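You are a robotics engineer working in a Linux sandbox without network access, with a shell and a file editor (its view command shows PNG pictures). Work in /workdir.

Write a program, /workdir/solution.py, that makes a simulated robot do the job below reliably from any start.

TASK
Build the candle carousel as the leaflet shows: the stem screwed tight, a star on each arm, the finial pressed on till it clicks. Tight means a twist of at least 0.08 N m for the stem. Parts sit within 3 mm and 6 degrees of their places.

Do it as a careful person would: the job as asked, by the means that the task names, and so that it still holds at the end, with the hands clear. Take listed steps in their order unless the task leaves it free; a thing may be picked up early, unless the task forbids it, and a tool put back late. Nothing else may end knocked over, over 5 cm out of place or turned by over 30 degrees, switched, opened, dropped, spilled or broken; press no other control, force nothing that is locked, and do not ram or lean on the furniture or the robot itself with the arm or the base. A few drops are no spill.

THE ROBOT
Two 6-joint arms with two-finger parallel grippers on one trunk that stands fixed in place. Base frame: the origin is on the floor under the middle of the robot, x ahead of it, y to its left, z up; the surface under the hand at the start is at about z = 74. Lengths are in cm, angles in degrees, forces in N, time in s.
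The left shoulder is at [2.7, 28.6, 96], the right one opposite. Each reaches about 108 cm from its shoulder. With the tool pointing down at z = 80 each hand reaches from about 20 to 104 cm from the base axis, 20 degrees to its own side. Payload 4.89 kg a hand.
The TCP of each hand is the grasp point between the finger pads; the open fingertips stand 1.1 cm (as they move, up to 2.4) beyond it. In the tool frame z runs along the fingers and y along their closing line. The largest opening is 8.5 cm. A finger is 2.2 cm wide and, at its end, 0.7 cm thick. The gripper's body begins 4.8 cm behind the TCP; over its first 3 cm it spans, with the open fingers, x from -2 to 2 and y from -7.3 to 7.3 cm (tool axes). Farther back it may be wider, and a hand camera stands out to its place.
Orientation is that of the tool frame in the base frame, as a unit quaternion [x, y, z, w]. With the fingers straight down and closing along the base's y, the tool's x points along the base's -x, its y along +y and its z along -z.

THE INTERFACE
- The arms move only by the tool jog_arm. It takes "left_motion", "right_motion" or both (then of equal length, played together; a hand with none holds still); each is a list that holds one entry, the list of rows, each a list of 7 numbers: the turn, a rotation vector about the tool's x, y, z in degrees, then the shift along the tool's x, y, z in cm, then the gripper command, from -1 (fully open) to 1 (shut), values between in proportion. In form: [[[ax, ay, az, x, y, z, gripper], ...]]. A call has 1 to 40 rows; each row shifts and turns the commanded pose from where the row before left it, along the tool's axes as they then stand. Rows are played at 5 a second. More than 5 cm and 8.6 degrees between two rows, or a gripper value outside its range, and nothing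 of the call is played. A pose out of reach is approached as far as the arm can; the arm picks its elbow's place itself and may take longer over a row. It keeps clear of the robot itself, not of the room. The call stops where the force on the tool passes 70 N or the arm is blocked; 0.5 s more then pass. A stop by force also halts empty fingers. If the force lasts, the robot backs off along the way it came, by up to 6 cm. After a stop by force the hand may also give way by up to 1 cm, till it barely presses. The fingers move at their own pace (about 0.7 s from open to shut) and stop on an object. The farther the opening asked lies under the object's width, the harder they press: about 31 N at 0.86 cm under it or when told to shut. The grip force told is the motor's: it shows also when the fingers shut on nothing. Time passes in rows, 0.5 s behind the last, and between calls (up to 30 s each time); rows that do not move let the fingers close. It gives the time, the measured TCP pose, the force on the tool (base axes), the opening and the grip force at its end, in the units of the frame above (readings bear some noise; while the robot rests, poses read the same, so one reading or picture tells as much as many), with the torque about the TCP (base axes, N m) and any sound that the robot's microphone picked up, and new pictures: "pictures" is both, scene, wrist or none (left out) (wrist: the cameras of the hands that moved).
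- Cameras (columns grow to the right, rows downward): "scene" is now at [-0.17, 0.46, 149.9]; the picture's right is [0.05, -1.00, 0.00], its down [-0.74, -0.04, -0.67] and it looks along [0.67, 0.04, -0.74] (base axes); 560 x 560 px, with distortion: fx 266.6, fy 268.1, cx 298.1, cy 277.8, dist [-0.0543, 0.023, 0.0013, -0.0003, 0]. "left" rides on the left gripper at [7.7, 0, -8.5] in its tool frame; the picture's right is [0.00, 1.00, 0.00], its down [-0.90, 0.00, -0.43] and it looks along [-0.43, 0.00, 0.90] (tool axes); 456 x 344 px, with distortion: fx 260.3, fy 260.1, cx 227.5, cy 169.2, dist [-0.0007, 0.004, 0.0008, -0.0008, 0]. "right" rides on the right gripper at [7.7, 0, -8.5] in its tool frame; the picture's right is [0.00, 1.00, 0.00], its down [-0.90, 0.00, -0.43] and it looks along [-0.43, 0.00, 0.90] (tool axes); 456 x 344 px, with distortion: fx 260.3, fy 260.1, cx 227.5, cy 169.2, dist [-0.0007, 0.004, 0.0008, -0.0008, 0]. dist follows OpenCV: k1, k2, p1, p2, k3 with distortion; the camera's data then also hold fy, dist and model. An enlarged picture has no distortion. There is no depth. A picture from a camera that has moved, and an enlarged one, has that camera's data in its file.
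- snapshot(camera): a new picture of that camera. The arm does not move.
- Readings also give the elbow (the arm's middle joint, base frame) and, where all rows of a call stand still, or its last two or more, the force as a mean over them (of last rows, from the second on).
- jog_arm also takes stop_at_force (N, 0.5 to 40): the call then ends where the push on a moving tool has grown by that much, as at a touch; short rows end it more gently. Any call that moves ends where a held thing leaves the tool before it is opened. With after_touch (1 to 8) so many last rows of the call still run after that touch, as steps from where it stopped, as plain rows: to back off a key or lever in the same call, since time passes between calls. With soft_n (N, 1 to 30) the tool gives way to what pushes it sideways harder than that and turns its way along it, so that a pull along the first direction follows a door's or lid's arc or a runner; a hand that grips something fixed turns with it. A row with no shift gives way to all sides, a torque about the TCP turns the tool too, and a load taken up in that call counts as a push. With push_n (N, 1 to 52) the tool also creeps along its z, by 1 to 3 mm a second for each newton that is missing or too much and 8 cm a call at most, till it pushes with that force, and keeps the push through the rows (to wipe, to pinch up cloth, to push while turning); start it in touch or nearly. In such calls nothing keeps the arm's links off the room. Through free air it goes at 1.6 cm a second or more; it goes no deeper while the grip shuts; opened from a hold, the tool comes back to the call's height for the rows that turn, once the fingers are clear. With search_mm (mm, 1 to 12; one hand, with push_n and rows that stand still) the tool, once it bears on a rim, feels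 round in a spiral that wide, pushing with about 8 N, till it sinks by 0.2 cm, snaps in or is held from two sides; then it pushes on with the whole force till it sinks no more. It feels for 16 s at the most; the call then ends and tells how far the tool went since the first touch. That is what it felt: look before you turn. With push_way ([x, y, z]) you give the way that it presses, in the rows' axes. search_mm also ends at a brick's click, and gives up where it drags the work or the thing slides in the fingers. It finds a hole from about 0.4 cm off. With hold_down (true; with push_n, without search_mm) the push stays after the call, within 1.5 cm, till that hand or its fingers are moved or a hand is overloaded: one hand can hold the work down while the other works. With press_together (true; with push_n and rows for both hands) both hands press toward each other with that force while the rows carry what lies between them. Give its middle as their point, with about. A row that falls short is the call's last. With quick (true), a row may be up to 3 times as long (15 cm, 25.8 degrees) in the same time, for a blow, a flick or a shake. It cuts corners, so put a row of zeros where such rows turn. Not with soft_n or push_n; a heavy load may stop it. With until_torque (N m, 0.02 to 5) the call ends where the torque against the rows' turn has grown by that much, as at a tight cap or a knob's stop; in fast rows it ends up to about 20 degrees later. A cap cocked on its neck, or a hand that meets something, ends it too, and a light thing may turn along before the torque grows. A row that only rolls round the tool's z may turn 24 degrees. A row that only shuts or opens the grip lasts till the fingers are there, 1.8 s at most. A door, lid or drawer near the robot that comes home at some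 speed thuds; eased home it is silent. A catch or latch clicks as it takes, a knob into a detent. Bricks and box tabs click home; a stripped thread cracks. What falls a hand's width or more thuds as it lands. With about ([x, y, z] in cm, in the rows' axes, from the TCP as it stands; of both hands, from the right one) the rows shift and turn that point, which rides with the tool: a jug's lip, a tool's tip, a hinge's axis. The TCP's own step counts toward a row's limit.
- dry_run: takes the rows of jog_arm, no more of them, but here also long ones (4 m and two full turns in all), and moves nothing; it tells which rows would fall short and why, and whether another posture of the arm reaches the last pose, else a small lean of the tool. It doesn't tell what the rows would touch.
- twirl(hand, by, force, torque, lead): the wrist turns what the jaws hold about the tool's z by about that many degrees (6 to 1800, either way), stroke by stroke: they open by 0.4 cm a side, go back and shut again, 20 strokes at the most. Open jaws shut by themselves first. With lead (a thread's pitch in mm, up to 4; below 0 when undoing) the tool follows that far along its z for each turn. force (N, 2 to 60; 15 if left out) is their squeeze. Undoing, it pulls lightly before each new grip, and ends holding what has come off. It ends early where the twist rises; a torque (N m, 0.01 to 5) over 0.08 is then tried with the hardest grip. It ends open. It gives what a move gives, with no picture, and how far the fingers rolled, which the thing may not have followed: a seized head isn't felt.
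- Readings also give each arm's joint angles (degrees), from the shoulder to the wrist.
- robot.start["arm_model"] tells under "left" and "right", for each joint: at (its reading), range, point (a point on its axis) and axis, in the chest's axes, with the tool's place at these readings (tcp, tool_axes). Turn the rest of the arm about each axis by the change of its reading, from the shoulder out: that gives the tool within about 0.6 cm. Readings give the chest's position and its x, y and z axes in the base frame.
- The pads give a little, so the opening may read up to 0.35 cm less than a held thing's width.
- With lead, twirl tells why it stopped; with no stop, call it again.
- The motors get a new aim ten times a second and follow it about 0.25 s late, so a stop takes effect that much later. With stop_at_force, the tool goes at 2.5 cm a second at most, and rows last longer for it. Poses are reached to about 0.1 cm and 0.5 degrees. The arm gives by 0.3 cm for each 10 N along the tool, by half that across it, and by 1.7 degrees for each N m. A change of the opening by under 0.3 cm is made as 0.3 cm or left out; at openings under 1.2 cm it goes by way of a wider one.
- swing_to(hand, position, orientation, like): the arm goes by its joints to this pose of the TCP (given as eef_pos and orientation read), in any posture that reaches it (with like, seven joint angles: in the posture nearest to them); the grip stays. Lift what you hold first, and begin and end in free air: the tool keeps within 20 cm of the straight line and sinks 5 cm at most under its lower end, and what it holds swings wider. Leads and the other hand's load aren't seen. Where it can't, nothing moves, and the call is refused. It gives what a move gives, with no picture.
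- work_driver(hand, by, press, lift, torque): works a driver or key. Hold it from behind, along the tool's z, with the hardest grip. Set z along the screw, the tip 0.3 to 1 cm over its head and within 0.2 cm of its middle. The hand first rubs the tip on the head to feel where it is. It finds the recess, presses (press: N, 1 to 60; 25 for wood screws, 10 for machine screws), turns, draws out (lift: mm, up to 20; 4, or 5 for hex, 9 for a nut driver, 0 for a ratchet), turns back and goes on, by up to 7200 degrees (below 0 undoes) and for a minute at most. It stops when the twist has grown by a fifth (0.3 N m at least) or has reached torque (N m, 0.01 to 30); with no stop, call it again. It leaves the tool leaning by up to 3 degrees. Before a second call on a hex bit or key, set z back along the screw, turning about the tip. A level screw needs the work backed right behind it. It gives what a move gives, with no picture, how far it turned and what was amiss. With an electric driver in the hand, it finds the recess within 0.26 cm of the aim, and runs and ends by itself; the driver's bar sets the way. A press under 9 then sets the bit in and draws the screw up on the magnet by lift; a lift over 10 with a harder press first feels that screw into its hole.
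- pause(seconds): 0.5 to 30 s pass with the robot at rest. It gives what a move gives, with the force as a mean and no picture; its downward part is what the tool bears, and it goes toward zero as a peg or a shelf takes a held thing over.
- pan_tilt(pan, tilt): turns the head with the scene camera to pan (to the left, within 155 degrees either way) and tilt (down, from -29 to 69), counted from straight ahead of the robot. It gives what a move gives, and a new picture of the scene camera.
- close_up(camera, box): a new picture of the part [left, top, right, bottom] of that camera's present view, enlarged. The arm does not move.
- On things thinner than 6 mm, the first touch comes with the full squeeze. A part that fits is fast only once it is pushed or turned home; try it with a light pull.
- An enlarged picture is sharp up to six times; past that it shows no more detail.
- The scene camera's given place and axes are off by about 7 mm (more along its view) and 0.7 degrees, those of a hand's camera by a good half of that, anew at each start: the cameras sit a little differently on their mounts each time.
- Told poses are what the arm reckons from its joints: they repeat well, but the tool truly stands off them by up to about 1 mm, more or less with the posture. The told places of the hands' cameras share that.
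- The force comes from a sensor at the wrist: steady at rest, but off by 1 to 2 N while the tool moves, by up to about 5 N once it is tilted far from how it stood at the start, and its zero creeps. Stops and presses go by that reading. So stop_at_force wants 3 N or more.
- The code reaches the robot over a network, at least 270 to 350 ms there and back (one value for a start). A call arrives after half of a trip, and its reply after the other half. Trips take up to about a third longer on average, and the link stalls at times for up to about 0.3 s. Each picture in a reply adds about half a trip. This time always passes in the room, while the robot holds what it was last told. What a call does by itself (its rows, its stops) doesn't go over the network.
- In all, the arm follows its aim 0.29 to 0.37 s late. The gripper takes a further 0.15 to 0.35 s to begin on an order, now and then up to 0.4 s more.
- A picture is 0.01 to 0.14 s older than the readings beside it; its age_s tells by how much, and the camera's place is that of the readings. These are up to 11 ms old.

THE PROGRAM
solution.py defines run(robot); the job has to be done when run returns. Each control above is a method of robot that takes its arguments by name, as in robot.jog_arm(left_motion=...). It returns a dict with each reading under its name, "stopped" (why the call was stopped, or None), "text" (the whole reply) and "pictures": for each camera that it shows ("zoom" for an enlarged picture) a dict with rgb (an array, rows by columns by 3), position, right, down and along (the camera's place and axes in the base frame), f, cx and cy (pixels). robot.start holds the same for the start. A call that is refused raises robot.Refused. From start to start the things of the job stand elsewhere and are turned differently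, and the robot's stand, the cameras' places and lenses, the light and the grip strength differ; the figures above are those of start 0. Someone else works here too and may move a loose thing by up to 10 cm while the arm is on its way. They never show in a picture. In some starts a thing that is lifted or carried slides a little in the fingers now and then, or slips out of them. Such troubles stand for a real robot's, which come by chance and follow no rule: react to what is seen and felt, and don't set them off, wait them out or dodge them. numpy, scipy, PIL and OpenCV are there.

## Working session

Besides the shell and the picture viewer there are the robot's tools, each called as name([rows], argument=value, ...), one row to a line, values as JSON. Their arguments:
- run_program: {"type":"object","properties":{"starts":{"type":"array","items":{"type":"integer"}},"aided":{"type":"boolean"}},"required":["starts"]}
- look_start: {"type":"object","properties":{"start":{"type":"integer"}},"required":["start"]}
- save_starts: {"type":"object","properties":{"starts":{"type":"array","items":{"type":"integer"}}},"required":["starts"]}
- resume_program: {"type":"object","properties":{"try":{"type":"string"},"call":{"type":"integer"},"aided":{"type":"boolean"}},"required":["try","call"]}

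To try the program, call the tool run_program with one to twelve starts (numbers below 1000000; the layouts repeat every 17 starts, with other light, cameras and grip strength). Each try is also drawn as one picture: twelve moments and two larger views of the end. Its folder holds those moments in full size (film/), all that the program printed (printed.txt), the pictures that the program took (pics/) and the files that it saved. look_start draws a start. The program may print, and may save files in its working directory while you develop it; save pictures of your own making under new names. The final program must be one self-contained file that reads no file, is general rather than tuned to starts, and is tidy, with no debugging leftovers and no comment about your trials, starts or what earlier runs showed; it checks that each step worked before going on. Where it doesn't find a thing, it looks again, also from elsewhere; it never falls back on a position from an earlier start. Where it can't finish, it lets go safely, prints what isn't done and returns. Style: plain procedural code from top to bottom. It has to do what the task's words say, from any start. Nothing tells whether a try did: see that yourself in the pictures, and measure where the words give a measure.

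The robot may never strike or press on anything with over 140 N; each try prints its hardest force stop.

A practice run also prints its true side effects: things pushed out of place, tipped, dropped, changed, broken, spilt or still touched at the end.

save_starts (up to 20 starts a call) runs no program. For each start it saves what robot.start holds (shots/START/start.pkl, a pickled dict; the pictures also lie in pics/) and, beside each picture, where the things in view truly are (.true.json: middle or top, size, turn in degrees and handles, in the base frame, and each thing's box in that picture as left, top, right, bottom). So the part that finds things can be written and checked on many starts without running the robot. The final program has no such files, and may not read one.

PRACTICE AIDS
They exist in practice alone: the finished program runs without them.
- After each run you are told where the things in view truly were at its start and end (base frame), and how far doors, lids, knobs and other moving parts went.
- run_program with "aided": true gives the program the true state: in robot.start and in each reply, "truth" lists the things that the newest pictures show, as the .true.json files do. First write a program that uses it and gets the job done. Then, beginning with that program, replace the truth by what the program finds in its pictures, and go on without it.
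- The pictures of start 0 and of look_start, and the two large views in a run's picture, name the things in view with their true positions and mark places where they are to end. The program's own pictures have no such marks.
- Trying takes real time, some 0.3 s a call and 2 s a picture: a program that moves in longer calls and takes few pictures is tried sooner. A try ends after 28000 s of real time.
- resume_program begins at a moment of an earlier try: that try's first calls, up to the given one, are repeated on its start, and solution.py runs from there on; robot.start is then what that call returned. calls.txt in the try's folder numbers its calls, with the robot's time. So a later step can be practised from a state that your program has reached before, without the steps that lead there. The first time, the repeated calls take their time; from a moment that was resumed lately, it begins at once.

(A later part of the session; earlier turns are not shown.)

```bash
cd /workdir && ls && wc -l src/*.py && cat src/00_head.py src/10_geom.py src/20_shapes.py
```

```text
P0.pkl
P1.pkl
P2.pkl
P3.pkl
P4.pkl
cal1.pkl
cal1.py
d2.py
d3.py
d4.py
d5.py
d6.py
d7.py
dev_survey.py
devlog.py
dims.py
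dv.py
ed.py
ld.py
lg.sh
lib0.py
lib1.py
mk.sh
mont.py
o0.txt
o1.txt
old
pics
rec12.pkl
runs
search_set.pkl
shots
show.py
solution.py
src
src_015
start0
t_arm.py
t_bias.py
t_chg.py
t_drops.py
t_fb.py
t_fb2.py
t_fb3.py
t_fin.py
t_foot.py
t_free.py
t_grasp.py
t_hop.py
t_kin.py
t_load.py
t_mkset.py
t_nat.py
t_plank.py
t_put.py
t_re.py
t_roll.py
t_s2.py
t_s3.py
t_s4.py
t_sb.py
t_scores.py
t_search.py
t_seat.py
t_survey.py
t_truth.py
t_two.py
t_two2.py
v
   27 src/00_head.py
   73 src/10_geom.py
  147 src/20_shapes.py
  215 src/30_edges.py
   98 src/40_colour.py
  272 src/50_arms.py
  221 src/60_look.py
  109 src/65_stray.py
  292 src/70_handle.py
  241 src/80_job.py
 1695 total
"""Build the candle carousel in the order of its leaflet.

Things are spotted by colour in wide pictures of the hand cameras and then measured by
matching their outlines to enlarged pictures. Lengths are in cm, angles in degrees,
and a pose is a 4 x 4 matrix in the robot's base frame.
"""

from contextlib import suppress
from itertools import product

import cv2
import numpy as np
from numpy.linalg import inv, norm
from scipy.spatial.transform import Rotation

HANDS = ("left", "right")
TABLE = 74.0
UP = np.array([0.0, 0.0, 1.0])

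# What the program knows as it goes: the robot, its last reading, and where things are.
STATE = {}


class Setback(Exception):
    """A step did not work out."""


# ---------------------------------------------------------------- geometry


def turn(vector):
    """The rotation matrix of a rotation vector."""
    return Rotation.from_rotvec(vector, degrees=True).as_matrix()


def turn_vector(axes):
    return Rotation.from_matrix(axes).as_rotvec(degrees=True)


def frame(place=(0, 0, 0), axes=np.eye(3)):
    pose = np.eye(4)
    pose[:3, :3], pose[:3, 3] = axes, place
    return pose


def upright(place, yaw=0.0):
    return frame(place, turn([0, 0, yaw]))


def spun(pose, yaw):
    """A pose turned about its own z."""
    return pose @ upright((0, 0, 0), yaw)


def shifted(pose, shift):
    return frame(pose[:3, 3] + shift, pose[:3, :3])


def moved(pose, about, change):
    """A pose shifted by change[:3] and turned by change[3:], both in the frame about."""
    return about @ frame(change[:3], turn(change[3:])) @ inv(about) @ pose


def carry(pose, points):
    return np.asarray(points, float) @ pose[:3, :3].T + pose[:3, 3]


def heading(angle):
    return np.array([np.cos(np.radians(angle)), np.sin(np.radians(angle)), 0.0])


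def azimuth(vector):
    return float(np.degrees(np.arctan2(vector[1], vector[0])))


def yaw_of(pose):
    return azimuth(pose[:3, 0])


def tilt_of(pose):
    return float(np.degrees(np.arccos(np.clip(pose[2, 2], -1, 1))))


def wrap(angle, period=360.0):
    return (angle + period / 2) % period - period / 2


def flat_distance(a, b):
    return float(np.hypot(a[0] - b[0], a[1] - b[1]))


def first(option):
    return option[0]


def spread(reach, step):
    """Evenly spaced values from -reach to reach, the smallest first."""
    return sorted(np.arange(-(reach // step), reach // step + 1) * step, key=abs)


# ---------------------------------------------------------------- the shapes of the parts
# A shape stands on its origin. Its edges are rings (x, y, z, radius), the sides of round
# walls (x, y, z0, r0, z1, r1) and lines; solids (x, y, inner, outer, z0, z1) hide edges.


def lathe(profile, x=0.0, y=0.0, smooth=()):
    """A round piece from its (radius, height) corners; the smooth ones show no ring."""
    sides = [(r0, z0, r1, z1) for (r0, z0), (r1, z1) in zip(profile, profile[1:]) if z1 > z0]
    return {"rings": [(x, y, z, r) for k, (r, z) in enumerate(profile) if k not in smooth],
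            "walls": [(x, y, z0, r0, z1, r1) for r0, z0, r1, z1 in sides if z1 - z0 > 0.15],
            "solids": [(x, y, 0, min(r0, r1), z0, z1) for r0, z0, r1, z1 in sides]}


def polyline(corners):
    return {"lines": list(zip(corners, corners[1:]))}


def join(*pieces):
    """One shape out of several pieces, with a cloud of points that marks its extent."""
    shape = {key: [item for piece in pieces for item in piece.get(key, ())]
             for key in ("rings", "walls", "lines", "solids")}
    points = [r * heading(angle) + [x, y, z] for x, y, z, r in shape["rings"] for angle in range(0, 360, 45)]
    points += [end for line in shape["lines"] for end in line]
    points += [(x, y, z) for x, y, z0, _, z1, _ in shape["walls"] for z in np.arange(z1, z0, -1.5)]
    shape["points"] = np.array(points)
    shape["middle"] = shape["points"].mean(axis=0)
    return shape


def base_shape():
    pieces = [lathe([(7.17, 0.23), (7.17, 0.77), (7.06, 0.9)]), lathe([(1.3, 0.9), (1.2, 1.6)]),
              lathe([(0.3, 1.6), (0.3, 2.5), (0.17, 2.7)], smooth=(1,))]
    for x, y, _ in (cup[:3, 3] for cup in CUPS):
        corners = [(0.9, 2.31), (1.42, 2.31), (1.49, 2.25), (1.49, 1.985), (0.9, 1.98)]
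        pieces.append({"rings": [(x, y, z, r) for z, r in corners], "solids": [(x, y, 1.97, 2.3, 0.8, 1.47)]})
    return join(*pieces)


def tea_light_shape():
    return join(lathe([(1.9, 0), (1.9, 1.5), (1.835, 1.5)]))


def stem_shape():
    return join(lathe([(1.09, 0), (1.09, 1.29), (0.738, 1.9), (0.738, 9.95), (0.69, 10)], smooth=(2,)),
                lathe([(0.245, 10), (0.245, 14.9), (0.13, 15.1)], smooth=(1, 2)))


def crown_shape():
    pieces = [lathe([(0.8, 0), (0.8, 1.735), (0.74, 1.8), (0.295, 1.8)])]
    for pin in PINS:
        x, y, _ = pin[:3, 3]
        pieces += [lathe([(0.595, 0), (0.595, 0.32)], x, y),
                   lathe([(0.2, 0.32), (0.2, 1.28), (0.07, 1.5)], x, y, smooth=(1, 2))]
        pieces += [polyline(carry(pin, [(-5.6, side, -0.02), (-0.6, side, -0.02)])) for side in (-0.22, 0.22)]
    return join(*pieces)


def star_shape():
    """The sleeve with the star hanging on its +x side."""
    corners = [(0.92, radius * np.sin(angle), radius * np.cos(angle) - 2.72)
               for angle, radius in zip(np.radians(np.arange(36, 360, 36)), [0.79, 1.8] * 5)]
    strap = [(0.14, 1.01), (0.14, -1.3)], [(-0.14, -1.3), (-0.14, 1.01), (0.14, 1.01)]
    ends = [[(0.92, y, z) for y, z in side] for side in strap]
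    return join(lathe([(0.62, 0), (0.62, 1.34), (0.56, 1.4), (0.25, 1.4)]), polyline(ends[0] + corners + ends[1]))


def fan_shape():
    blade = [(0.8, 0.215), (4.3, 1.14), (4.8, 0.55), (4.8, -0.55), (4.3, -1.14), (0.8, -0.215)]
    blade = [(along, across, 0.674 + 0.45 * across) for along, across in blade]
    return join(lathe([(0.8, 0.9), (0.8, 2.335), (0.74, 2.4), (0.295, 2.4)], smooth=(0,)),
                *[polyline(carry(upright((0, 0, 0), yaw), blade)) for yaw in range(0, 360, 45)])


def finial_shape():
    return join(lathe([(0.69, 0), (0.69, 0.67)]),
                lathe([(0.68, 0.73), (0.72, 1.66), (0.445, 2.03), (0.075, 2.58)], smooth=(1, 2)))


def fingertip(gap):
    """How far the fingertips stand beyond the TCP at an opening."""
    return float(np.sqrt(5.749 ** 2 - (gap / 2 - 0.57) ** 2) - 3.32)


def pad_shape(gap, side):
    """The edges of one finger pad in the tool frame, as its hand's camera sees them."""
    tip = fingertip(gap)
    face, front, back = (side * (gap / 2 + depth) for depth in (-0.019, 0.158, 0.66))
    return join({"lines": [((1.1, front, tip - 0.6), (1.1, front, tip - 2.9)),
                           ((1.1, back, tip - 0.6), (1.1, back, tip - 2.9)),
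                           ((1.1, front, tip - 3.7), (1.1, back, tip - 3.7)),
                           ((1.05, front, tip - 0.22), (1.05, back, tip - 0.22)),
                           ((-1.055, face, tip - 0.6), (-1.055, face, tip - 3.2)),
                           ((0.5, face, tip), (-0.5, face, tip))]})


# The seats of the tea lights on the base, and of the stars on the crown.
CUPS = [upright(4.4 * heading(yaw) + 0.9 * UP, yaw) for yaw in (0, 120, 240)]
PINS = [upright(6.4 * heading(yaw) + 0.32 * UP, yaw) for yaw in (0, 120, 240)]

# For each kind of part: the hand that takes it, its width in the fingers, the height on it
# of the pads' lowest corner, after what turn it looks the same (period; 0 if it is round) and
# fits again (pitch), how high over the table it waits, how far it slides onto its seat, and
# at what tilts it can lie.
PARTS = {
    "base": dict(shape=base_shape(), width=0.6, low=1.7, period=120, rest=0.0, entry=0.0),
    "tea light": dict(shape=tea_light_shape(), hand="right", width=3.8, low=0.65, period=0, pitch=15,
                      rest=0.0, entry=0.6, lies=(0, 20, 40, 65, 90)),
    "stem": dict(shape=stem_shape(), hand="left", width=1.5, low=8.55, period=0, pitch=15,
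                 rest=1.2, entry=0.8, lies=(0, 92)),
    "crown": dict(shape=crown_shape(), hand="left", width=1.6, low=0.6, period=120, pitch=120,
                  rest=1.2, entry=5.1, lies=(0,)),
    "star": dict(shape=star_shape(), hand="right", width=1.24, low=0.25, period=360, pitch=360,
                 rest=6.3, entry=1.6, lies=(68, 92)),
    "fan": dict(shape=fan_shape(), hand="left", width=1.6, low=1.25, period=45, pitch=15,
                rest=1.2, entry=3.3, lies=(0,), shade=[(0, 0, 0, 4.8, 0.4, 0.95)]),
    "finial": dict(shape=finial_shape(), hand="right", width=1.46, low=0.3, period=0, pitch=15,
                   rest=0.0, entry=0.7, lies=(0, 90)),
    "board": dict(shape=join(lathe([(2.0, 0), (2.0, 1.2)])), rest=0.0),
    "post": dict(shape=join(lathe([(0.6, 1.2), (0.6, 7.3)])), rest=0.0),
}


# Where a lying part can be gripped at need: a point on it, across (0) or along (90) it, the
# width there, and how much that grip is to be avoided.
SPANS = {"tea light": [((0, 0, 0.75), 0, 3.8, 0), ((0, 0, 0.75), 90, 1.5, 2)],
         "stem": [((0, 0, level), 0, 1.5, level / 4) for level in range(3, 10)],
         "star": [((0, 0, 0.7), 0, 1.24, 0), ((0.5, 0, -1.4), 90, 5.6, 2.5), ((0.92, 0, -2.16), 0, 3.42, 6)],
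         "finial": [((0, 0, 0.9), 0, 1.46, 0), ((0, 0, 1.3), 90, 2.6, 2)]}


def board(pose, length):
    """A board that runs along the y of a pose, as two rows of small round pieces."""
    return [("board", pose @ frame((x, y, 0))) for x in (-1.7, 1.7) for y in np.linspace(-1, 1, 11) * (length / 2 - 1.6)]


def extent(kind, pose):
    return carry(pose, PARTS[kind]["shape"]["points"])


def middle_of(kind, pose):
    return carry(pose, PARTS[kind]["shape"]["middle"])


def is_lying(pose):
    return tilt_of(pose) > 25
```

```bash
cd /workdir && cat src/30_edges.py src/40_colour.py src/50_arms.py
```

```text
# ---------------------------------------------------------------- matching shapes to pictures


def make_view(picture, camera):
    """A picture with its camera's pose, its colour gradients and what blocks its sight."""
    rgb = picture["rgb"].astype(np.float32)
    grey = rgb.mean(axis=2)
    planes = np.dstack([grey, 0.7 * (rgb[..., 0] - rgb[..., 2]), 0.7 * (rgb[..., 0] - rgb[..., 1])])
    planes = cv2.GaussianBlur(planes, (0, 0), 1.0)
    scale = 8 * (cv2.GaussianBlur(grey, (0, 0), 8) + 25)[..., None]
    return {"rgb": rgb, "camera": camera, "f": picture["f"], "middle": np.array([picture["cx"], picture["cy"]]),
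            "gx": cv2.Sobel(planes, cv2.CV_32F, 1, 0) / scale, "gy": cv2.Sobel(planes, cv2.CV_32F, 0, 1) / scale,
            "boxes": [], "screens": [], "searched": False}


def project(view, points):
    local = (np.asarray(points, float) - view["camera"][:3, 3]) @ view["camera"][:3, :3]
    return view["middle"] + view["f"] * local[..., :2] / np.maximum(local[..., 2:], 0.5)


def sample(image, pixels):
    pixels = pixels.astype(np.float32)
    return cv2.remap(image, pixels[..., 0], pixels[..., 1], cv2.INTER_LINEAR)


def behind_solids(points, eye, pose, solids):
    """Which points the solids of a shape at this pose hide from the eye."""
    x, y, inner, outer, low, high = np.array(solids, float).reshape(-1, 6).T[:, :, None]
    points, eye = carry(inv(pose), points), carry(inv(pose), eye)
    px, py, (dx, dy, dz) = points[:, 0] - x, points[:, 1] - y, (eye - points + 1e-9).T

    def stretch_within(radius):
        a, b = dx ** 2 + dy ** 2, px * dx + py * dy
        root = np.sqrt(np.maximum(b ** 2 - a * (px ** 2 + py ** 2 - radius ** 2), 0))
        return (-b - root) / a, (-b + root) / a

    faces = (low + 0.012 - points[:, 2]) / dz, (high - 0.012 - points[:, 2]) / dz
    wall, hole = stretch_within(outer - 0.012), stretch_within(inner)
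    enter = np.maximum(np.maximum(np.minimum(*faces), wall[0]), 0.003)
    leave = np.minimum(np.minimum(np.maximum(*faces), wall[1]), 1.0)
    return ((enter < leave) & ((enter < hole[0]) | (leave > hole[1]))).any(axis=0)


def behind_boxes(points, eye, pose, boxes):
    """Which points these boxes, each two opposite corners in the frame pose, hide from the eye."""
    points, eye = carry(inv(pose), points), carry(inv(pose), eye)
    faces = (np.array(boxes)[:, :, None] - points) / (eye - points + 1e-9)
    enter, leave = faces.min(axis=1).max(axis=-1), faces.max(axis=1).min(axis=-1)
    return (np.maximum(enter, 0.003) < np.minimum(leave, 1.0)).any(axis=0)


def outline(shape, pose, view, spacing=5.0):
    """The visible edges of a shape: points in its own frame, their pixels and their normals."""
    eye = carry(inv(pose), view["camera"][:3, 3])
    step = spacing * norm(eye - shape["middle"]) / view["f"]
    points, ways, lines = [], [], list(shape["lines"])
    for x, y, z, radius in shape["rings"]:
        count = max(6, int(2 * np.pi * radius / step))
        angles = np.arange(count) * 2 * np.pi / count
        cos, sin = np.cos(angles), np.sin(angles)
        points.append(np.column_stack([x + radius * cos, y + radius * sin, z + 0 * cos]))
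        ways.append(np.column_stack([-sin, cos, 0 * cos]))
    for x, y, z0, r0, z1, r1 in shape["walls"]:
        cosine = (r0 + (r1 - r0) * (eye[2] - z0) / (z1 - z0)) / max(flat_distance(eye, (x, y)), 1e-6)
        for side in (-1, 1) if abs(cosine) < 1 else ():
            out = heading(azimuth(eye - [x, y, 0]) + side * np.degrees(np.arccos(cosine)))
            lines.append((r0 * out + [x, y, z0], r1 * out + [x, y, z1]))
    for start, end in lines:
        along = np.subtract(end, start)
        count = max(1, int(norm(along) / step))
        points.append(start + np.outer((np.arange(count) + 0.5) / count, along))
        ways.append(np.tile(along / norm(along), (count, 1)))
    points, ways = np.vstack(points), np.vstack(ways)
    placed, eye = carry(pose, points), view["camera"][:3, 3]
    pixels = project(view, placed)
    tangents = project(view, carry(pose, points + 0.01 * ways)) - pixels
    normals = tangents[:, ::-1] * [-1, 1] / (norm(tangents, axis=1, keepdims=True) + 1e-9)
    keep = ((pixels > 4) & (pixels < np.array(view["rgb"].shape[1::-1]) - 5)).all(axis=1)
    for where, solids in [(pose, shape["solids"])] + view["screens"]:
        keep[keep] = ~behind_solids(placed[keep], eye, where, solids)
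    for where, boxes in view["boxes"]:
        keep[keep] = ~behind_boxes(placed[keep], eye, where, boxes)
    if view["searched"]:
        # Edges that fall together count once.
        once = np.unique(np.round(pixels[keep] / spacing) @ [1, 1000], return_index=True)[1]
        keep = np.flatnonzero(keep)[once]
    return points[keep], pixels[keep], normals[keep]


def edge_strength(gx, gy, nx, ny):
    """How fast the colour changes along a normal, and how much faster than across it."""
    along, across = norm(gx * nx + gy * ny, axis=-1), norm(gy * nx - gx * ny, axis=-1)
    return along, np.maximum(along - across - 0.004, 0)


def nearest_edges(view, pixels, normals, reach):
    """For each outline point the offset along its normal to the likeliest edge, and its weight."""
    offsets = np.arange(-2.5 * reach - 1, 2.5 * reach + 1.01, 0.5 if reach < 3 else 1.0)
    spots = pixels[:, None] + normals[:, None] * offsets[:, None]
    tangents = (normals[:, ::-1] * [1, -1])[:, None]
    gx, gy = (sum(sample(view[key], spots + k * tangents) for k in (-1.5, 0, 1.5)) / 3 for key in ("gx", "gy"))
    along, clear = edge_strength(gx, gy, normals[:, :1, None], normals[:, 1:, None])
    before, here, after = along[:, :-2], along[:, 1:-1], along[:, 2:]
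    weights = ((here >= before) & (here > after)) * (clear / (clear + 0.02))[:, 1:-1]
    fine = 0.5 * (offsets[1] - offsets[0]) * (after - before) / np.maximum(2 * here - before - after, 1e-9)
    best = np.argmax(weights * np.exp(-0.5 * (offsets[1:-1] / reach) ** 2), axis=1)
    rows = np.arange(len(pixels))
    return offsets[1:-1][best] + np.clip(fine[rows, best], -1, 1), weights[rows, best]


def doubt(view):
    """How many edge points count as missing; in a search a little piece of an outline proves nothing."""
    return 30 if view["searched"] else 10


def support(shape, pose, view):
    """The share of a shape's outline that a view bears out, from 0 to 1."""
    _, pixels, normals = outline(shape, pose, view)
    if len(pixels) == 0:
        return 0.0
    offsets, weights = nearest_edges(view, pixels, normals, 1.2)
    return float(np.sum(weights * np.exp(-0.5 * (offsets / 1.2) ** 2)) / (len(pixels) + doubt(view)))


def refine(pairs, prior, about, slack, start=None, reaches=(5, 3.5, 2.5, 1.7, 1.2, 1.2)):
    """Fit one pose to (shape, view) pairs, beginning at the prior or at another start.

    slack tells how far the pose may be off the prior along and about the axes of the frame about."""
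    slack = np.maximum(np.array(slack, float), 1e-4)
    offset = np.eye(4) if start is None else inv(about) @ start @ inv(prior) @ about
    change = np.concatenate([offset[:3, 3], turn_vector(offset[:3, :3])])
    for reach in reaches:
        pose = moved(prior, about, change)
        nudged = [moved(prior, about, change + 0.01 * unit) for unit in np.eye(6)]
        slopes, offsets, weights = [np.zeros((0, 6))], [[]], [[]]
        for shape, view in pairs:
            points, pixels, normals = outline(shape, pose, view, 3.0 + 1.5 * reach)
            if len(points) >= 10:
                offset, weight = nearest_edges(view, pixels, normals, reach)
                slopes.append(np.column_stack([((project(view, carry(other, points)) - pixels) * normals).sum(axis=1)
                                               for other in nudged]) / 0.01)
                offsets.append(offset)
                weights.append(weight * min(1.0, 100 / len(points)))
        slopes, offsets, weights = np.vstack(slopes), np.concatenate(offsets), np.concatenate(weights)
        step = np.zeros(6)
        for _ in range(6):
            trust = weights / (1 + ((offsets - slopes @ step) / (0.7 * reach)) ** 2) ** 2
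            step = np.linalg.solve((slopes.T * trust) @ slopes + np.diag(slack ** -2),
                                   slopes.T @ (trust * offsets) - change / slack ** 2)
        change = change + step
    return moved(prior, about, change)


def coarse_edges(view):
    """For each of twelve directions a half-size, padded map of where such edges are."""
    if "coarse" not in view:
        view["coarse"] = []
        for angle in np.arange(12) * np.pi / 12:
            clear = edge_strength(view["gx"], view["gy"], float(np.cos(angle)), float(np.sin(angle)))[1]
            strong = cv2.dilate(cv2.blur(clear / (clear + 0.03), (2, 2)), np.ones((4, 4), np.uint8))[::2, ::2]
            view["coarse"].append(np.pad(cv2.blur(strong, (2, 2)) - 0.6 * cv2.blur(strong, (13, 13)), 120))
    return view["coarse"]


def best_slide(shape, pose, view, reach):
    """How well a shape fits when slid across the view by up to reach, and that slide."""
    camera, maps = view["camera"], coarse_edges(view)
    pixel = 2 * (carry(pose, shape["middle"]) - camera[:3, 3]) @ camera[:3, 2] / view["f"]
    span = int(np.clip(reach / pixel, 1, 120))
    _, pixels, normals = outline(shape, pose, view, 10.0)
    ways = np.round(np.arctan2(normals[:, 1], normals[:, 0]) * 12 / np.pi).astype(int) % 12
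    total = np.zeros((2 * span + 1, 2 * span + 1), np.float32)
    for (u, v), way in zip(np.round(pixels / 2).astype(int) + 120, ways):
        total += maps[way][v - span:v + span + 1, u - span:u + span + 1]
    _, score, _, spot = cv2.minMaxLoc(total)
    return score / (len(pixels) + doubt(view)), camera[:3, :2] @ (np.array(spot) - span) * pixel


def match(shape, view, guesses, reach, slack, about=None, tries=3):
    """The pose near one of the guesses that a view bears out best, and its support.

    slack holds in the frame about on the shape; without one, in upright axes at its middle."""
    def pivot(pose):
        return frame(carry(pose, shape["middle"])) if about is None else pose @ about

    def fit(guess, start):
        pose = refine([(shape, view)], guess, pivot(guess), slack, start)
        return support(shape, pose, view), pose, guess

    slides = sorted(((*best_slide(shape, guess, view, reach), guess) for guess in guesses), key=first, reverse=True)
    best = max([fit(guesses[0], None)] + [fit(guess, shifted(guess, shift)) for _, shift, guess in slides[:tries]],
               key=first)
    # A fit that rests on part of the outline only is shaken loose by small turns.
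    for hop in np.diag([0, 0, 0, 3, 3, 5] * (np.array(slack) > 2))[3:]:
        for sign in (1, -1) if hop.any() and best[0] > 0.25 else ():
            best = max(best, fit(best[2], moved(best[1], pivot(best[1]), sign * hop)), key=first)
    return best[1], best[0]


def triangulate(shape, views, poses):
    """The one pose that looks in each view like the pose that was fitted to that view."""
    weights, pulls = 0, 0
    for view, pose in zip(views, poses):
        eye = view["camera"][:3, 3]
        rays = carry(pose, shape["points"]) - eye
        rays /= norm(rays, axis=1, keepdims=True)
        across = np.eye(3) - rays[:, :, None] * rays[:, None, :]
        weights, pulls = weights + across, pulls + across @ eye
    points = np.linalg.solve(weights, pulls[..., None])[..., 0]
    middle = points.mean(axis=0)
    axes = Rotation.align_vectors(points - middle, shape["points"] - shape["middle"])[0].as_matrix()
    pose = frame(middle - axes @ shape["middle"], axes)
    return refine([(shape, view) for view in views], pose, frame(middle), [0.3, 0.3, 0.3, 3, 3, 3])


# ---------------------------------------------------------------- spotting things by colour
# A chart is the table seen from above, at some height, in cells of CELL cm.

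CELL = 0.4
CHART = np.stack(np.meshgrid(np.arange(50, 112, CELL), np.arange(-66, 60, CELL), indexing="ij"), axis=-1)


def colours(view):
    """How much each pixel looks like each material."""
    red, green, blue = np.moveaxis(np.log(cv2.GaussianBlur(view["rgb"], (0, 0), 0.7) + 4), 2, 0)
    ruddy, yellow = red - green, green - blue

    def rising(value, low, high):
        return np.clip((value - low) / (high - low), 0, 1)

    table = rising(-ruddy - yellow, 0.12, 0.26)
    return {"table": table, "other": 1 - table,
            "wax": rising(ruddy, 0.45, 0.75) * rising(-yellow, -0.4, -0.25),
            "brass": rising(yellow, 0.42, 0.68),
            "warm": rising(yellow, 0.0, 0.35),
            "wood": rising(yellow, 0.1, 0.24) * rising(-yellow, -0.7, -0.55)}


def chart(view, material, height):
    if (material, height) not in view["charts"]:
        places = np.dstack([CHART, np.full(CHART.shape[:2], TABLE + height)])
        view["charts"][material, height] = sample(view["colours"][material], project(view, places))
    return view["charts"][material, height]


def blank(image, pixels):
    """Set an image to zero round some pixels and between them."""
    hull = cv2.convexHull(np.round(np.clip(pixels, -2000, 2000)).astype(np.int32))
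    cv2.fillConvexPoly(image, hull, 0)
    cv2.polylines(image, [hull], True, 0, 5)


def paint_out(views, points):
    """Take a thing that has been found out of the views, so that it is not taken for another."""
    for view in views:
        for material in ("wax", "brass", "warm"):
            blank(view["colours"][material], project(view, points))
        view["charts"] = {}


def circle(radius, height, angles=range(0, 360, 30)):
    return [radius * heading(angle) + height * UP for angle in angles]


def patterns():
    """For each thing groups of (weight, material, points) that add up to about 1 where it stands."""
    plank = [(x, y, 0.7) for x in (-3, 0, 3) for y in np.linspace(-10.4, 10.4, 8)]
    border = [(x, y, 0.7) for x in (-4.6, 4.6) for y in range(-9, 10, 6)] + [(0, y, 0.7) for y in (-12, 12)] * 4
    arms = [point for radius in np.arange(0.5, 6.6, 0.75) for point in circle(radius, 1.5, (0, 120, 240))]
    gaps = [point for radius in (2, 4, 6) for point in circle(radius, 1.5, (25, 95, 145, 215, 265, 335))]
    shaft = [point for height in (1.5, 3, 5, 7, 9, 10.8) for point in circle(0.3, height, (90, 270))]
    beside = [point for height in (3, 5, 7, 9, 10.8) for point in circle(1.8, height, (90, 270))]
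    return {
        "base": [(1, "brass", circle(6.8, 0.5) + circle(3, 0.5, range(0, 360, 60))), (-1, "brass", circle(8.0, 0.5))],
        "tea light": [(1, "wax", circle(1.3, 1.4)), (-1, "wax", circle(2.5, 1.4))],
        "stem": [(0.6, "brass", shaft), (-0.6, "brass", beside),
                 (0.5, "brass", circle(0.8, 1.5)), (-0.5, "brass", circle(1.8, 1.5))],
        "crown": [(1, "brass", arms), (-1, "brass", gaps)],
        "fan": [(1.2, "brass", circle(2, 1.8) + circle(4.2, 1.8, range(0, 360, 20))), (-1.2, "brass", circle(5.6, 1.8))],
        "finial": [(1, "warm", circle(0.3, 0.6, (90, 270)) + circle(0.3, 1.4, (90, 270))),
                   (-1.5, "other", circle(2.2, 1.0) + circle(3.0, 1.0))],
        "stand": [(1, "wood", plank), (-1, "brass", plank), (-1, "warm", border)],
    }


def spot(views, pattern, yaws, allowed):
    """The likeliest pose on the table of a pattern among the allowed cells, or None."""
    best = (0.3, None)
    for view in views:
        for yaw in yaws:
            score = np.zeros(CHART.shape[:2], np.float32)
            for weight, material, points in pattern:
                for x, y, height in np.array(points) @ turn([0, 0, yaw]).T:
                    cells = -round(x / CELL), -round(y / CELL)
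                    score += weight / len(points) * np.roll(chart(view, material, round(height, 1)), cells, (0, 1))
            _, top, _, (column, row) = cv2.minMaxLoc(cv2.GaussianBlur(score, (0, 0), 0.5) * allowed)
            if top > best[0]:
                best = (top, upright([*CHART[row, column], TABLE], yaw))
    return best[1]


def bare_table(views):
    """The cells where some view shows the bare table."""
    return cv2.medianBlur(np.max([chart(view, "table", 0.0) for view in views], axis=0), 3) > 0.5


def table_top(views):
    """The cells well inside the table top, with the gaps closed that things on it leave."""
    disc = cv2.getStructuringElement(cv2.MORPH_ELLIPSE, (61, 61))
    closed = cv2.morphologyEx(np.pad(bare_table(views), 35).astype(np.uint8), cv2.MORPH_CLOSE, disc)
    return cv2.erode(closed, np.ones((5, 5), np.uint8))[35:-35, 35:-35]


# ---------------------------------------------------------------- moving the arms

DOWN = np.diag([-1.0, 1.0, -1.0])
OPEN = 8.5
UPPER_ARM, FOREARM, TOOL_LENGTH = 42.5, 39.2, 24.2
SIDE = {"left": 1, "right": -1}
OTHER = {"left": "right", "right": "left"}


def call(control, **arguments):
    try:
        reply = getattr(STATE["robot"], control)(**arguments)
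    except STATE["robot"].Refused as refusal:
        raise Setback(f"{control} was refused: {refusal}") from refusal
    if "left_eef_pos" in reply:
        STATE["reading"] = reply
    return reply


def tool(hand):
    reading = STATE["reading"]
    return frame(reading[hand + "_eef_pos"], Rotation.from_quat(reading[hand + "_orientation"]).as_matrix())


def opening(hand):
    return STATE["reading"][hand + "_finger_gap"]


def tool_axes(yaw, lean):
    """Fingers down, leaning forward by lean, with the camera behind them; yaw tells where forward is."""
    return turn([0, 0, yaw]) @ turn([0, -lean, 0]) @ DOWN


def shoulder(hand):
    return np.array([6.0, 42.0 * SIDE[hand], 96.0])


def attitude(hand, pose):
    """The bearing of the arm at a tool pose, and the pitch, side swing and roll of its wrist."""
    wrist = pose[:3, 3] - TOOL_LENGTH * pose[:3, 2] - shoulder(hand)
    bearing = azimuth(wrist) + SIDE[hand] * np.degrees(np.arcsin(13.3 / max(norm(wrist[:2]), 14.0)))
    wrist_turn = Rotation.from_matrix(turn([0, 0, -bearing]) @ pose[:3, :3] @ DOWN)
    return np.array([bearing, *wrist_turn.as_euler("YXZ", degrees=True)])


def bearing_to(hand, place):
    return attitude(hand, frame(place, DOWN))[0]


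def wrist_joint(hand, pose):
    """Where the first two axes of the wrist meet at a tool pose."""
    bearing, pitch, _, _ = attitude(hand, pose)
    return pose[:3, 3] - TOOL_LENGTH * pose[:3, 2] - turn([0, 0, bearing]) @ turn([0, pitch, 0]) @ [10, 0, 0]


def in_reach(hand, pose):
    bearing, _, swing, roll = attitude(hand, pose)
    joint = wrist_joint(hand, pose)
    stretch = np.hypot((joint - shoulder(hand)) @ heading(bearing), joint[2] - shoulder(hand)[2])
    return stretch < 80.3 and joint[2] > TABLE + 10 and abs(swing) < 62 and abs(roll) < 166


def is_steep(pose):
    """Whether a tool pose leans too far for its camera to look down on the work."""
    return pose[2, 2] > -0.8


def way(hand, start, goal, step=4.5):
    """Poses on the straight way to a goal, along which the wrist never rolls through its stop."""
    angles, shift = attitude(hand, start), goal[:3, 3] - start[:3, 3]
    change = attitude(hand, goal) - angles
    count = int(max(1, np.ceil(norm(shift) / step), np.ceil(np.abs(change).sum() / max(2.7, 1.8 * step))))
    poses = []
    for share in np.arange(1, count + 1) / count:
        bearing, *wrist = angles + share * change
        axes = turn([0, 0, bearing]) @ Rotation.from_euler("YXZ", wrist, degrees=True).as_matrix() @ DOWN
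        poses.append(frame(start[:3, 3] + share * shift, axes))
    return poses


def play(hand, poses, **options):
    """Take the tool through these poses; tells whether it got through without being stopped."""
    steps = [inv(before) @ after for before, after in zip([tool(hand)] + poses, poses + poses[-1:])]
    grip = 1 - 2 * STATE["asked"][hand] / OPEN
    rows = [[*map(float, turn_vector(step[:3, :3])), *map(float, step[:3, 3]), grip] for step in steps]
    for row in range(0, len(rows), 40):
        stopped = call("jog_arm", **{hand + "_motion": [rows[row:row + 40]]}, **options)["stopped"]
        check_grip(hand)
        if stopped:
            return False
    return True


def follow(hand, poses, **options):
    make_way(hand, poses[::-2])
    return play(hand, poses, **options)


def move(hand, goal, step=4.5, **options):
    return follow(hand, way(hand, tool(hand), goal, step), **options)


def lift(hand, height, step=2.0):
    return move(hand, shifted(tool(hand), height * UP), step)


def lower(hand, stages, force=4):
    """Go straight down in stages of (depth, step); tells whether the way ended at a touch."""
    poses = [tool(hand)]
    for depth, step in stages:
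        poses += way(hand, poses[-1], shifted(poses[-1], -depth * UP), step) if depth > 0 else []
    return len(poses) > 1 and not follow(hand, poses[1:], stop_at_force=force)


def set_fingers(hand, gap):
    STATE["asked"][hand] = min(gap, OPEN)
    call("jog_arm", **{hand + "_motion": [[[0.0] * 6 + [1 - 2 * STATE["asked"][hand] / OPEN]]]})


def headroom(kind):
    """How far the hand rises from a grip till its fingertips are clear of the part."""
    return PARTS[kind]["shape"]["points"][:, 2].max() - PARTS[kind]["low"] + 1.0


def let_go(hand, set_down=False):
    kind, held = STATE["held"][hand]
    STATE["held"][hand] = None
    if set_down:
        lower(hand, [(tool(hand)[2, 3] - TABLE - 2.7, 0.3)])
    STATE["left at"] = tool(hand) @ held
    set_fingers(hand, STATE["gripped"][hand] + 1.0)
    lift(hand, headroom(kind) + 3.0)


def check_grip(hand):
    """If the load has slipped, set down what the fingers still have of it, and let go."""
    load = STATE["held"][hand]
    if load and opening(hand) < STATE["gripped"][hand] - 0.3:
        let_go(hand, set_down=opening(hand) > 0.15)
        STATE["falls"].append(STATE["left at"][:3, 3])
        raise Setback(f"the {load[0]} slipped out of the fingers")


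def home_in(hand, goal, point, within):
    """Bring a point of the tool exactly over its place at the goal.

    The big joints move in steps of a millimetre, so the last bit is made up by the wrist."""
    for _ in range(4):
        now = tool(hand)
        miss = carry(goal, point) - carry(now, point)
        if norm(miss) > 0.16 or norm(turn_vector(now[:3, :3].T @ goal[:3, :3])) > 0.8:
            move(hand, goal, 1.0)
        elif norm(miss[:2]) > within:
            joint, (bearing, pitch, _, _) = wrist_joint(hand, now), attitude(hand, now)
            axes = turn([0, 0, bearing]) @ turn([0, pitch, 0])[:, :2]
            levers = np.radians(np.cross(axes.T, carry(now, point) - joint))[:, :2]
            swing = np.clip(np.linalg.lstsq(levers.T, miss[:2], rcond=0.3)[0], -0.6, 0.6)
            follow(hand, [moved(now, frame(joint), [0, 0, 0, *axes @ swing])])
        else:
            return


def hand_body(gap):
    """Balls (x, y, z, radius) in the tool frame that enclose the hand at an opening."""
    tip, half = fingertip(gap), gap / 2
    finger = [(-0.6, half + 0.35, tip - 0.5, 0.55), (0.6, half + 0.35, tip - 0.5, 0.55),
              (0, half + 0.7, tip - 2.2, 1.2), (0, half + 1.2, tip - 4.6, 1.9), (0, half / 2 + 3.4, -6.5, 2.1)]
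    palm = [(0, 0, -10, 4.0), (0, 0, -15, 4.5), (0, 0, -24, 6.5), (4.5, 0, -10.5, 2.5), (8.2, 0, -9.8, 2.8)]
    return np.array(palm + [(x, side * y, z, radius) for x, y, z, radius in finger for side in (-1, 1)])


def arm_body(hand, pose):
    """Balls in the tool frame that enclose the forearm and the wrist at a tool pose."""
    joint, leftward = wrist_joint(hand, pose), heading(attitude(hand, pose)[0] + 90)
    end = joint + 13.3 * SIDE[hand] * leftward
    span = end - shoulder(hand)
    share = 0.5 + (UPPER_ARM ** 2 - FOREARM ** 2) / (2 * span @ span)
    bend = np.sqrt(max(UPPER_ARM ** 2 / (span @ span) - share ** 2, 0))
    elbow = shoulder(hand) + share * span + bend * np.cross(span, leftward)
    centres = np.vstack([np.linspace(elbow, end, 9), np.linspace(end, joint, 4)[1:]])
    return np.pad(carry(inv(pose), centres), ((0, 0), (0, 1)), constant_values=5.5)


def body(hand, pose):
    """Balls in the tool frame that enclose the arm at a tool pose, the hand as it is, and its load."""
    balls = np.vstack([arm_body(hand, pose), hand_body(max(opening(hand), STATE["asked"][hand]))])
    load = STATE["held"][hand]
    return np.vstack([balls, np.pad(extent(*load), ((0, 0), (0, 1)))]) if load else balls


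def carousel():
    """The kinds and poses of the base and of the parts that are on it."""
    if STATE["base"] is None:
        return []
    return [("base", STATE["base"])] + [(kind, STATE["base"] @ seat) for kind, seat in STATE["built"]]


def obstacles(clear_of=None, also=()):
    """The things on the table as drums (x, y, radius, top), save those that enclose clear_of; last the table."""
    drums = []
    for kind, pose in [*STATE["loose"], *STATE["peg board"], *carousel(), *also]:
        if kind in ("base", "board"):
            for x, y, _, radius, _, top in PARTS[kind]["shape"]["solids"]:
                drums.append((*carry(pose, (x, y, 0))[:2], radius, pose[2, 3] + top))
        else:
            points, middle = extent(kind, pose), middle_of(kind, pose)
            drums.append((*middle[:2], norm(points[:, :2] - middle[:2], axis=1).max(), points[:, 2].max()))
    if clear_of is not None:
        drums = [drum for drum in drums if flat_distance(drum, clear_of) > drum[2] or drum[3] < clear_of[2]]
    return np.array(drums + [(0, 0, 1000, TABLE)])


def clearance(pose, balls, drums):
    """The least gap between balls that ride with the tool and the drums."""
    centres, radii = carry(pose, balls[:, :3])[:, None], balls[:, 3:]
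    beside = norm(centres[..., :2] - drums[:, :2], axis=2) - drums[:, 2]
    above = centres[..., 2] - drums[:, 3]
    outside = np.hypot(np.maximum(beside, 0), np.maximum(above, 0))
    return float(np.min(outside - radii, initial=np.inf))


def make_way(hand, poses):
    """Send the other hand aside if this arm would come near it at these tool poses."""
    other = OTHER[hand]
    aside, theirs = frame((56, 52 * SIDE[other], 108), DOWN), body(other, tool(other))
    for pose in poses if flat_distance(tool(other)[:3, 3], aside[:3, 3]) > 2 else ():
        mine = body(hand, pose)
        apart = norm(carry(pose, mine[:, :3])[:, None] - carry(tool(other), theirs[:, :3]), axis=2)
        if np.min(apart - mine[:, 3:] - theirs[:, 3]) < 3:
            STATE["asked"][other] = OPEN
            play(other, route(other, aside)[::-3][::-1])
            return


def route(hand, goal, also=()):
    """Poses on a way to a goal that rises over what is in the way. A load stays low for as long as it can."""
    start, drums, loaded = tool(hand), obstacles(also=also), STATE["held"][hand] is not None
    line, levels = [start] + way(hand, start, goal, 1.5), []
    for pose in line:
        raised = shifted(pose, min(start[2, 3] - pose[2, 3], 0) * UP) if loaded else pose
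        while raised[2, 3] < 116 and clearance(raised, body(hand, raised), drums) < 1.5:
            raised = shifted(raised, 0.5 * UP)
        levels.append(raised[2, 3])
    levels = [max(levels[max(k - 1, 0):k + 2]) for k in range(len(line))]
    levels = np.minimum(np.maximum.accumulate(levels), np.maximum.accumulate(levels[::-1])[::-1])
    corners = [start] + [shifted(pose, (level - pose[2, 3]) * UP) for pose, level in zip(line, levels)] + [goal]
    return [pose for before, after in zip(corners, corners[1:]) for pose in way(hand, before, after, 1.5)]


def travel(hand, goal, gap=None, also=()):
    """Go to a goal in free air: slowly with a load, else with the fingers going to a gap on the way."""
    if STATE["at work"] == OTHER[hand]:
        park(OTHER[hand])
    STATE["at work"], loaded = hand, STATE["held"][hand] is not None
    if gap is not None and not loaded:
        STATE["asked"][hand] = min(gap, OPEN)
    poses = route(hand, goal, also)
    if not follow(hand, poses if loaded else poses[::-3][::-1]) or norm(tool(hand)[:3, 3] - goal[:3, 3]) > 1.0:
        raise Setback(f"the {hand} hand did not get where it was sent")


def lookouts(hand):
    """Poses from which a hand overlooks the table; it waits at the first."""
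    places = [(70, 29, 109, -4, 9), (74, 12, 106, 0, 5), (62, 36, 104, -10, 15), (84, 26, 101, 0, 10)]
    return [frame((x, SIDE[hand] * y, z), tool_axes(SIDE[hand] * yaw, lean)) for x, y, z, yaw, lean in places]


def park(hand):
    travel(hand, lookouts(hand)[0], OPEN)
    STATE["at work"] = None
```

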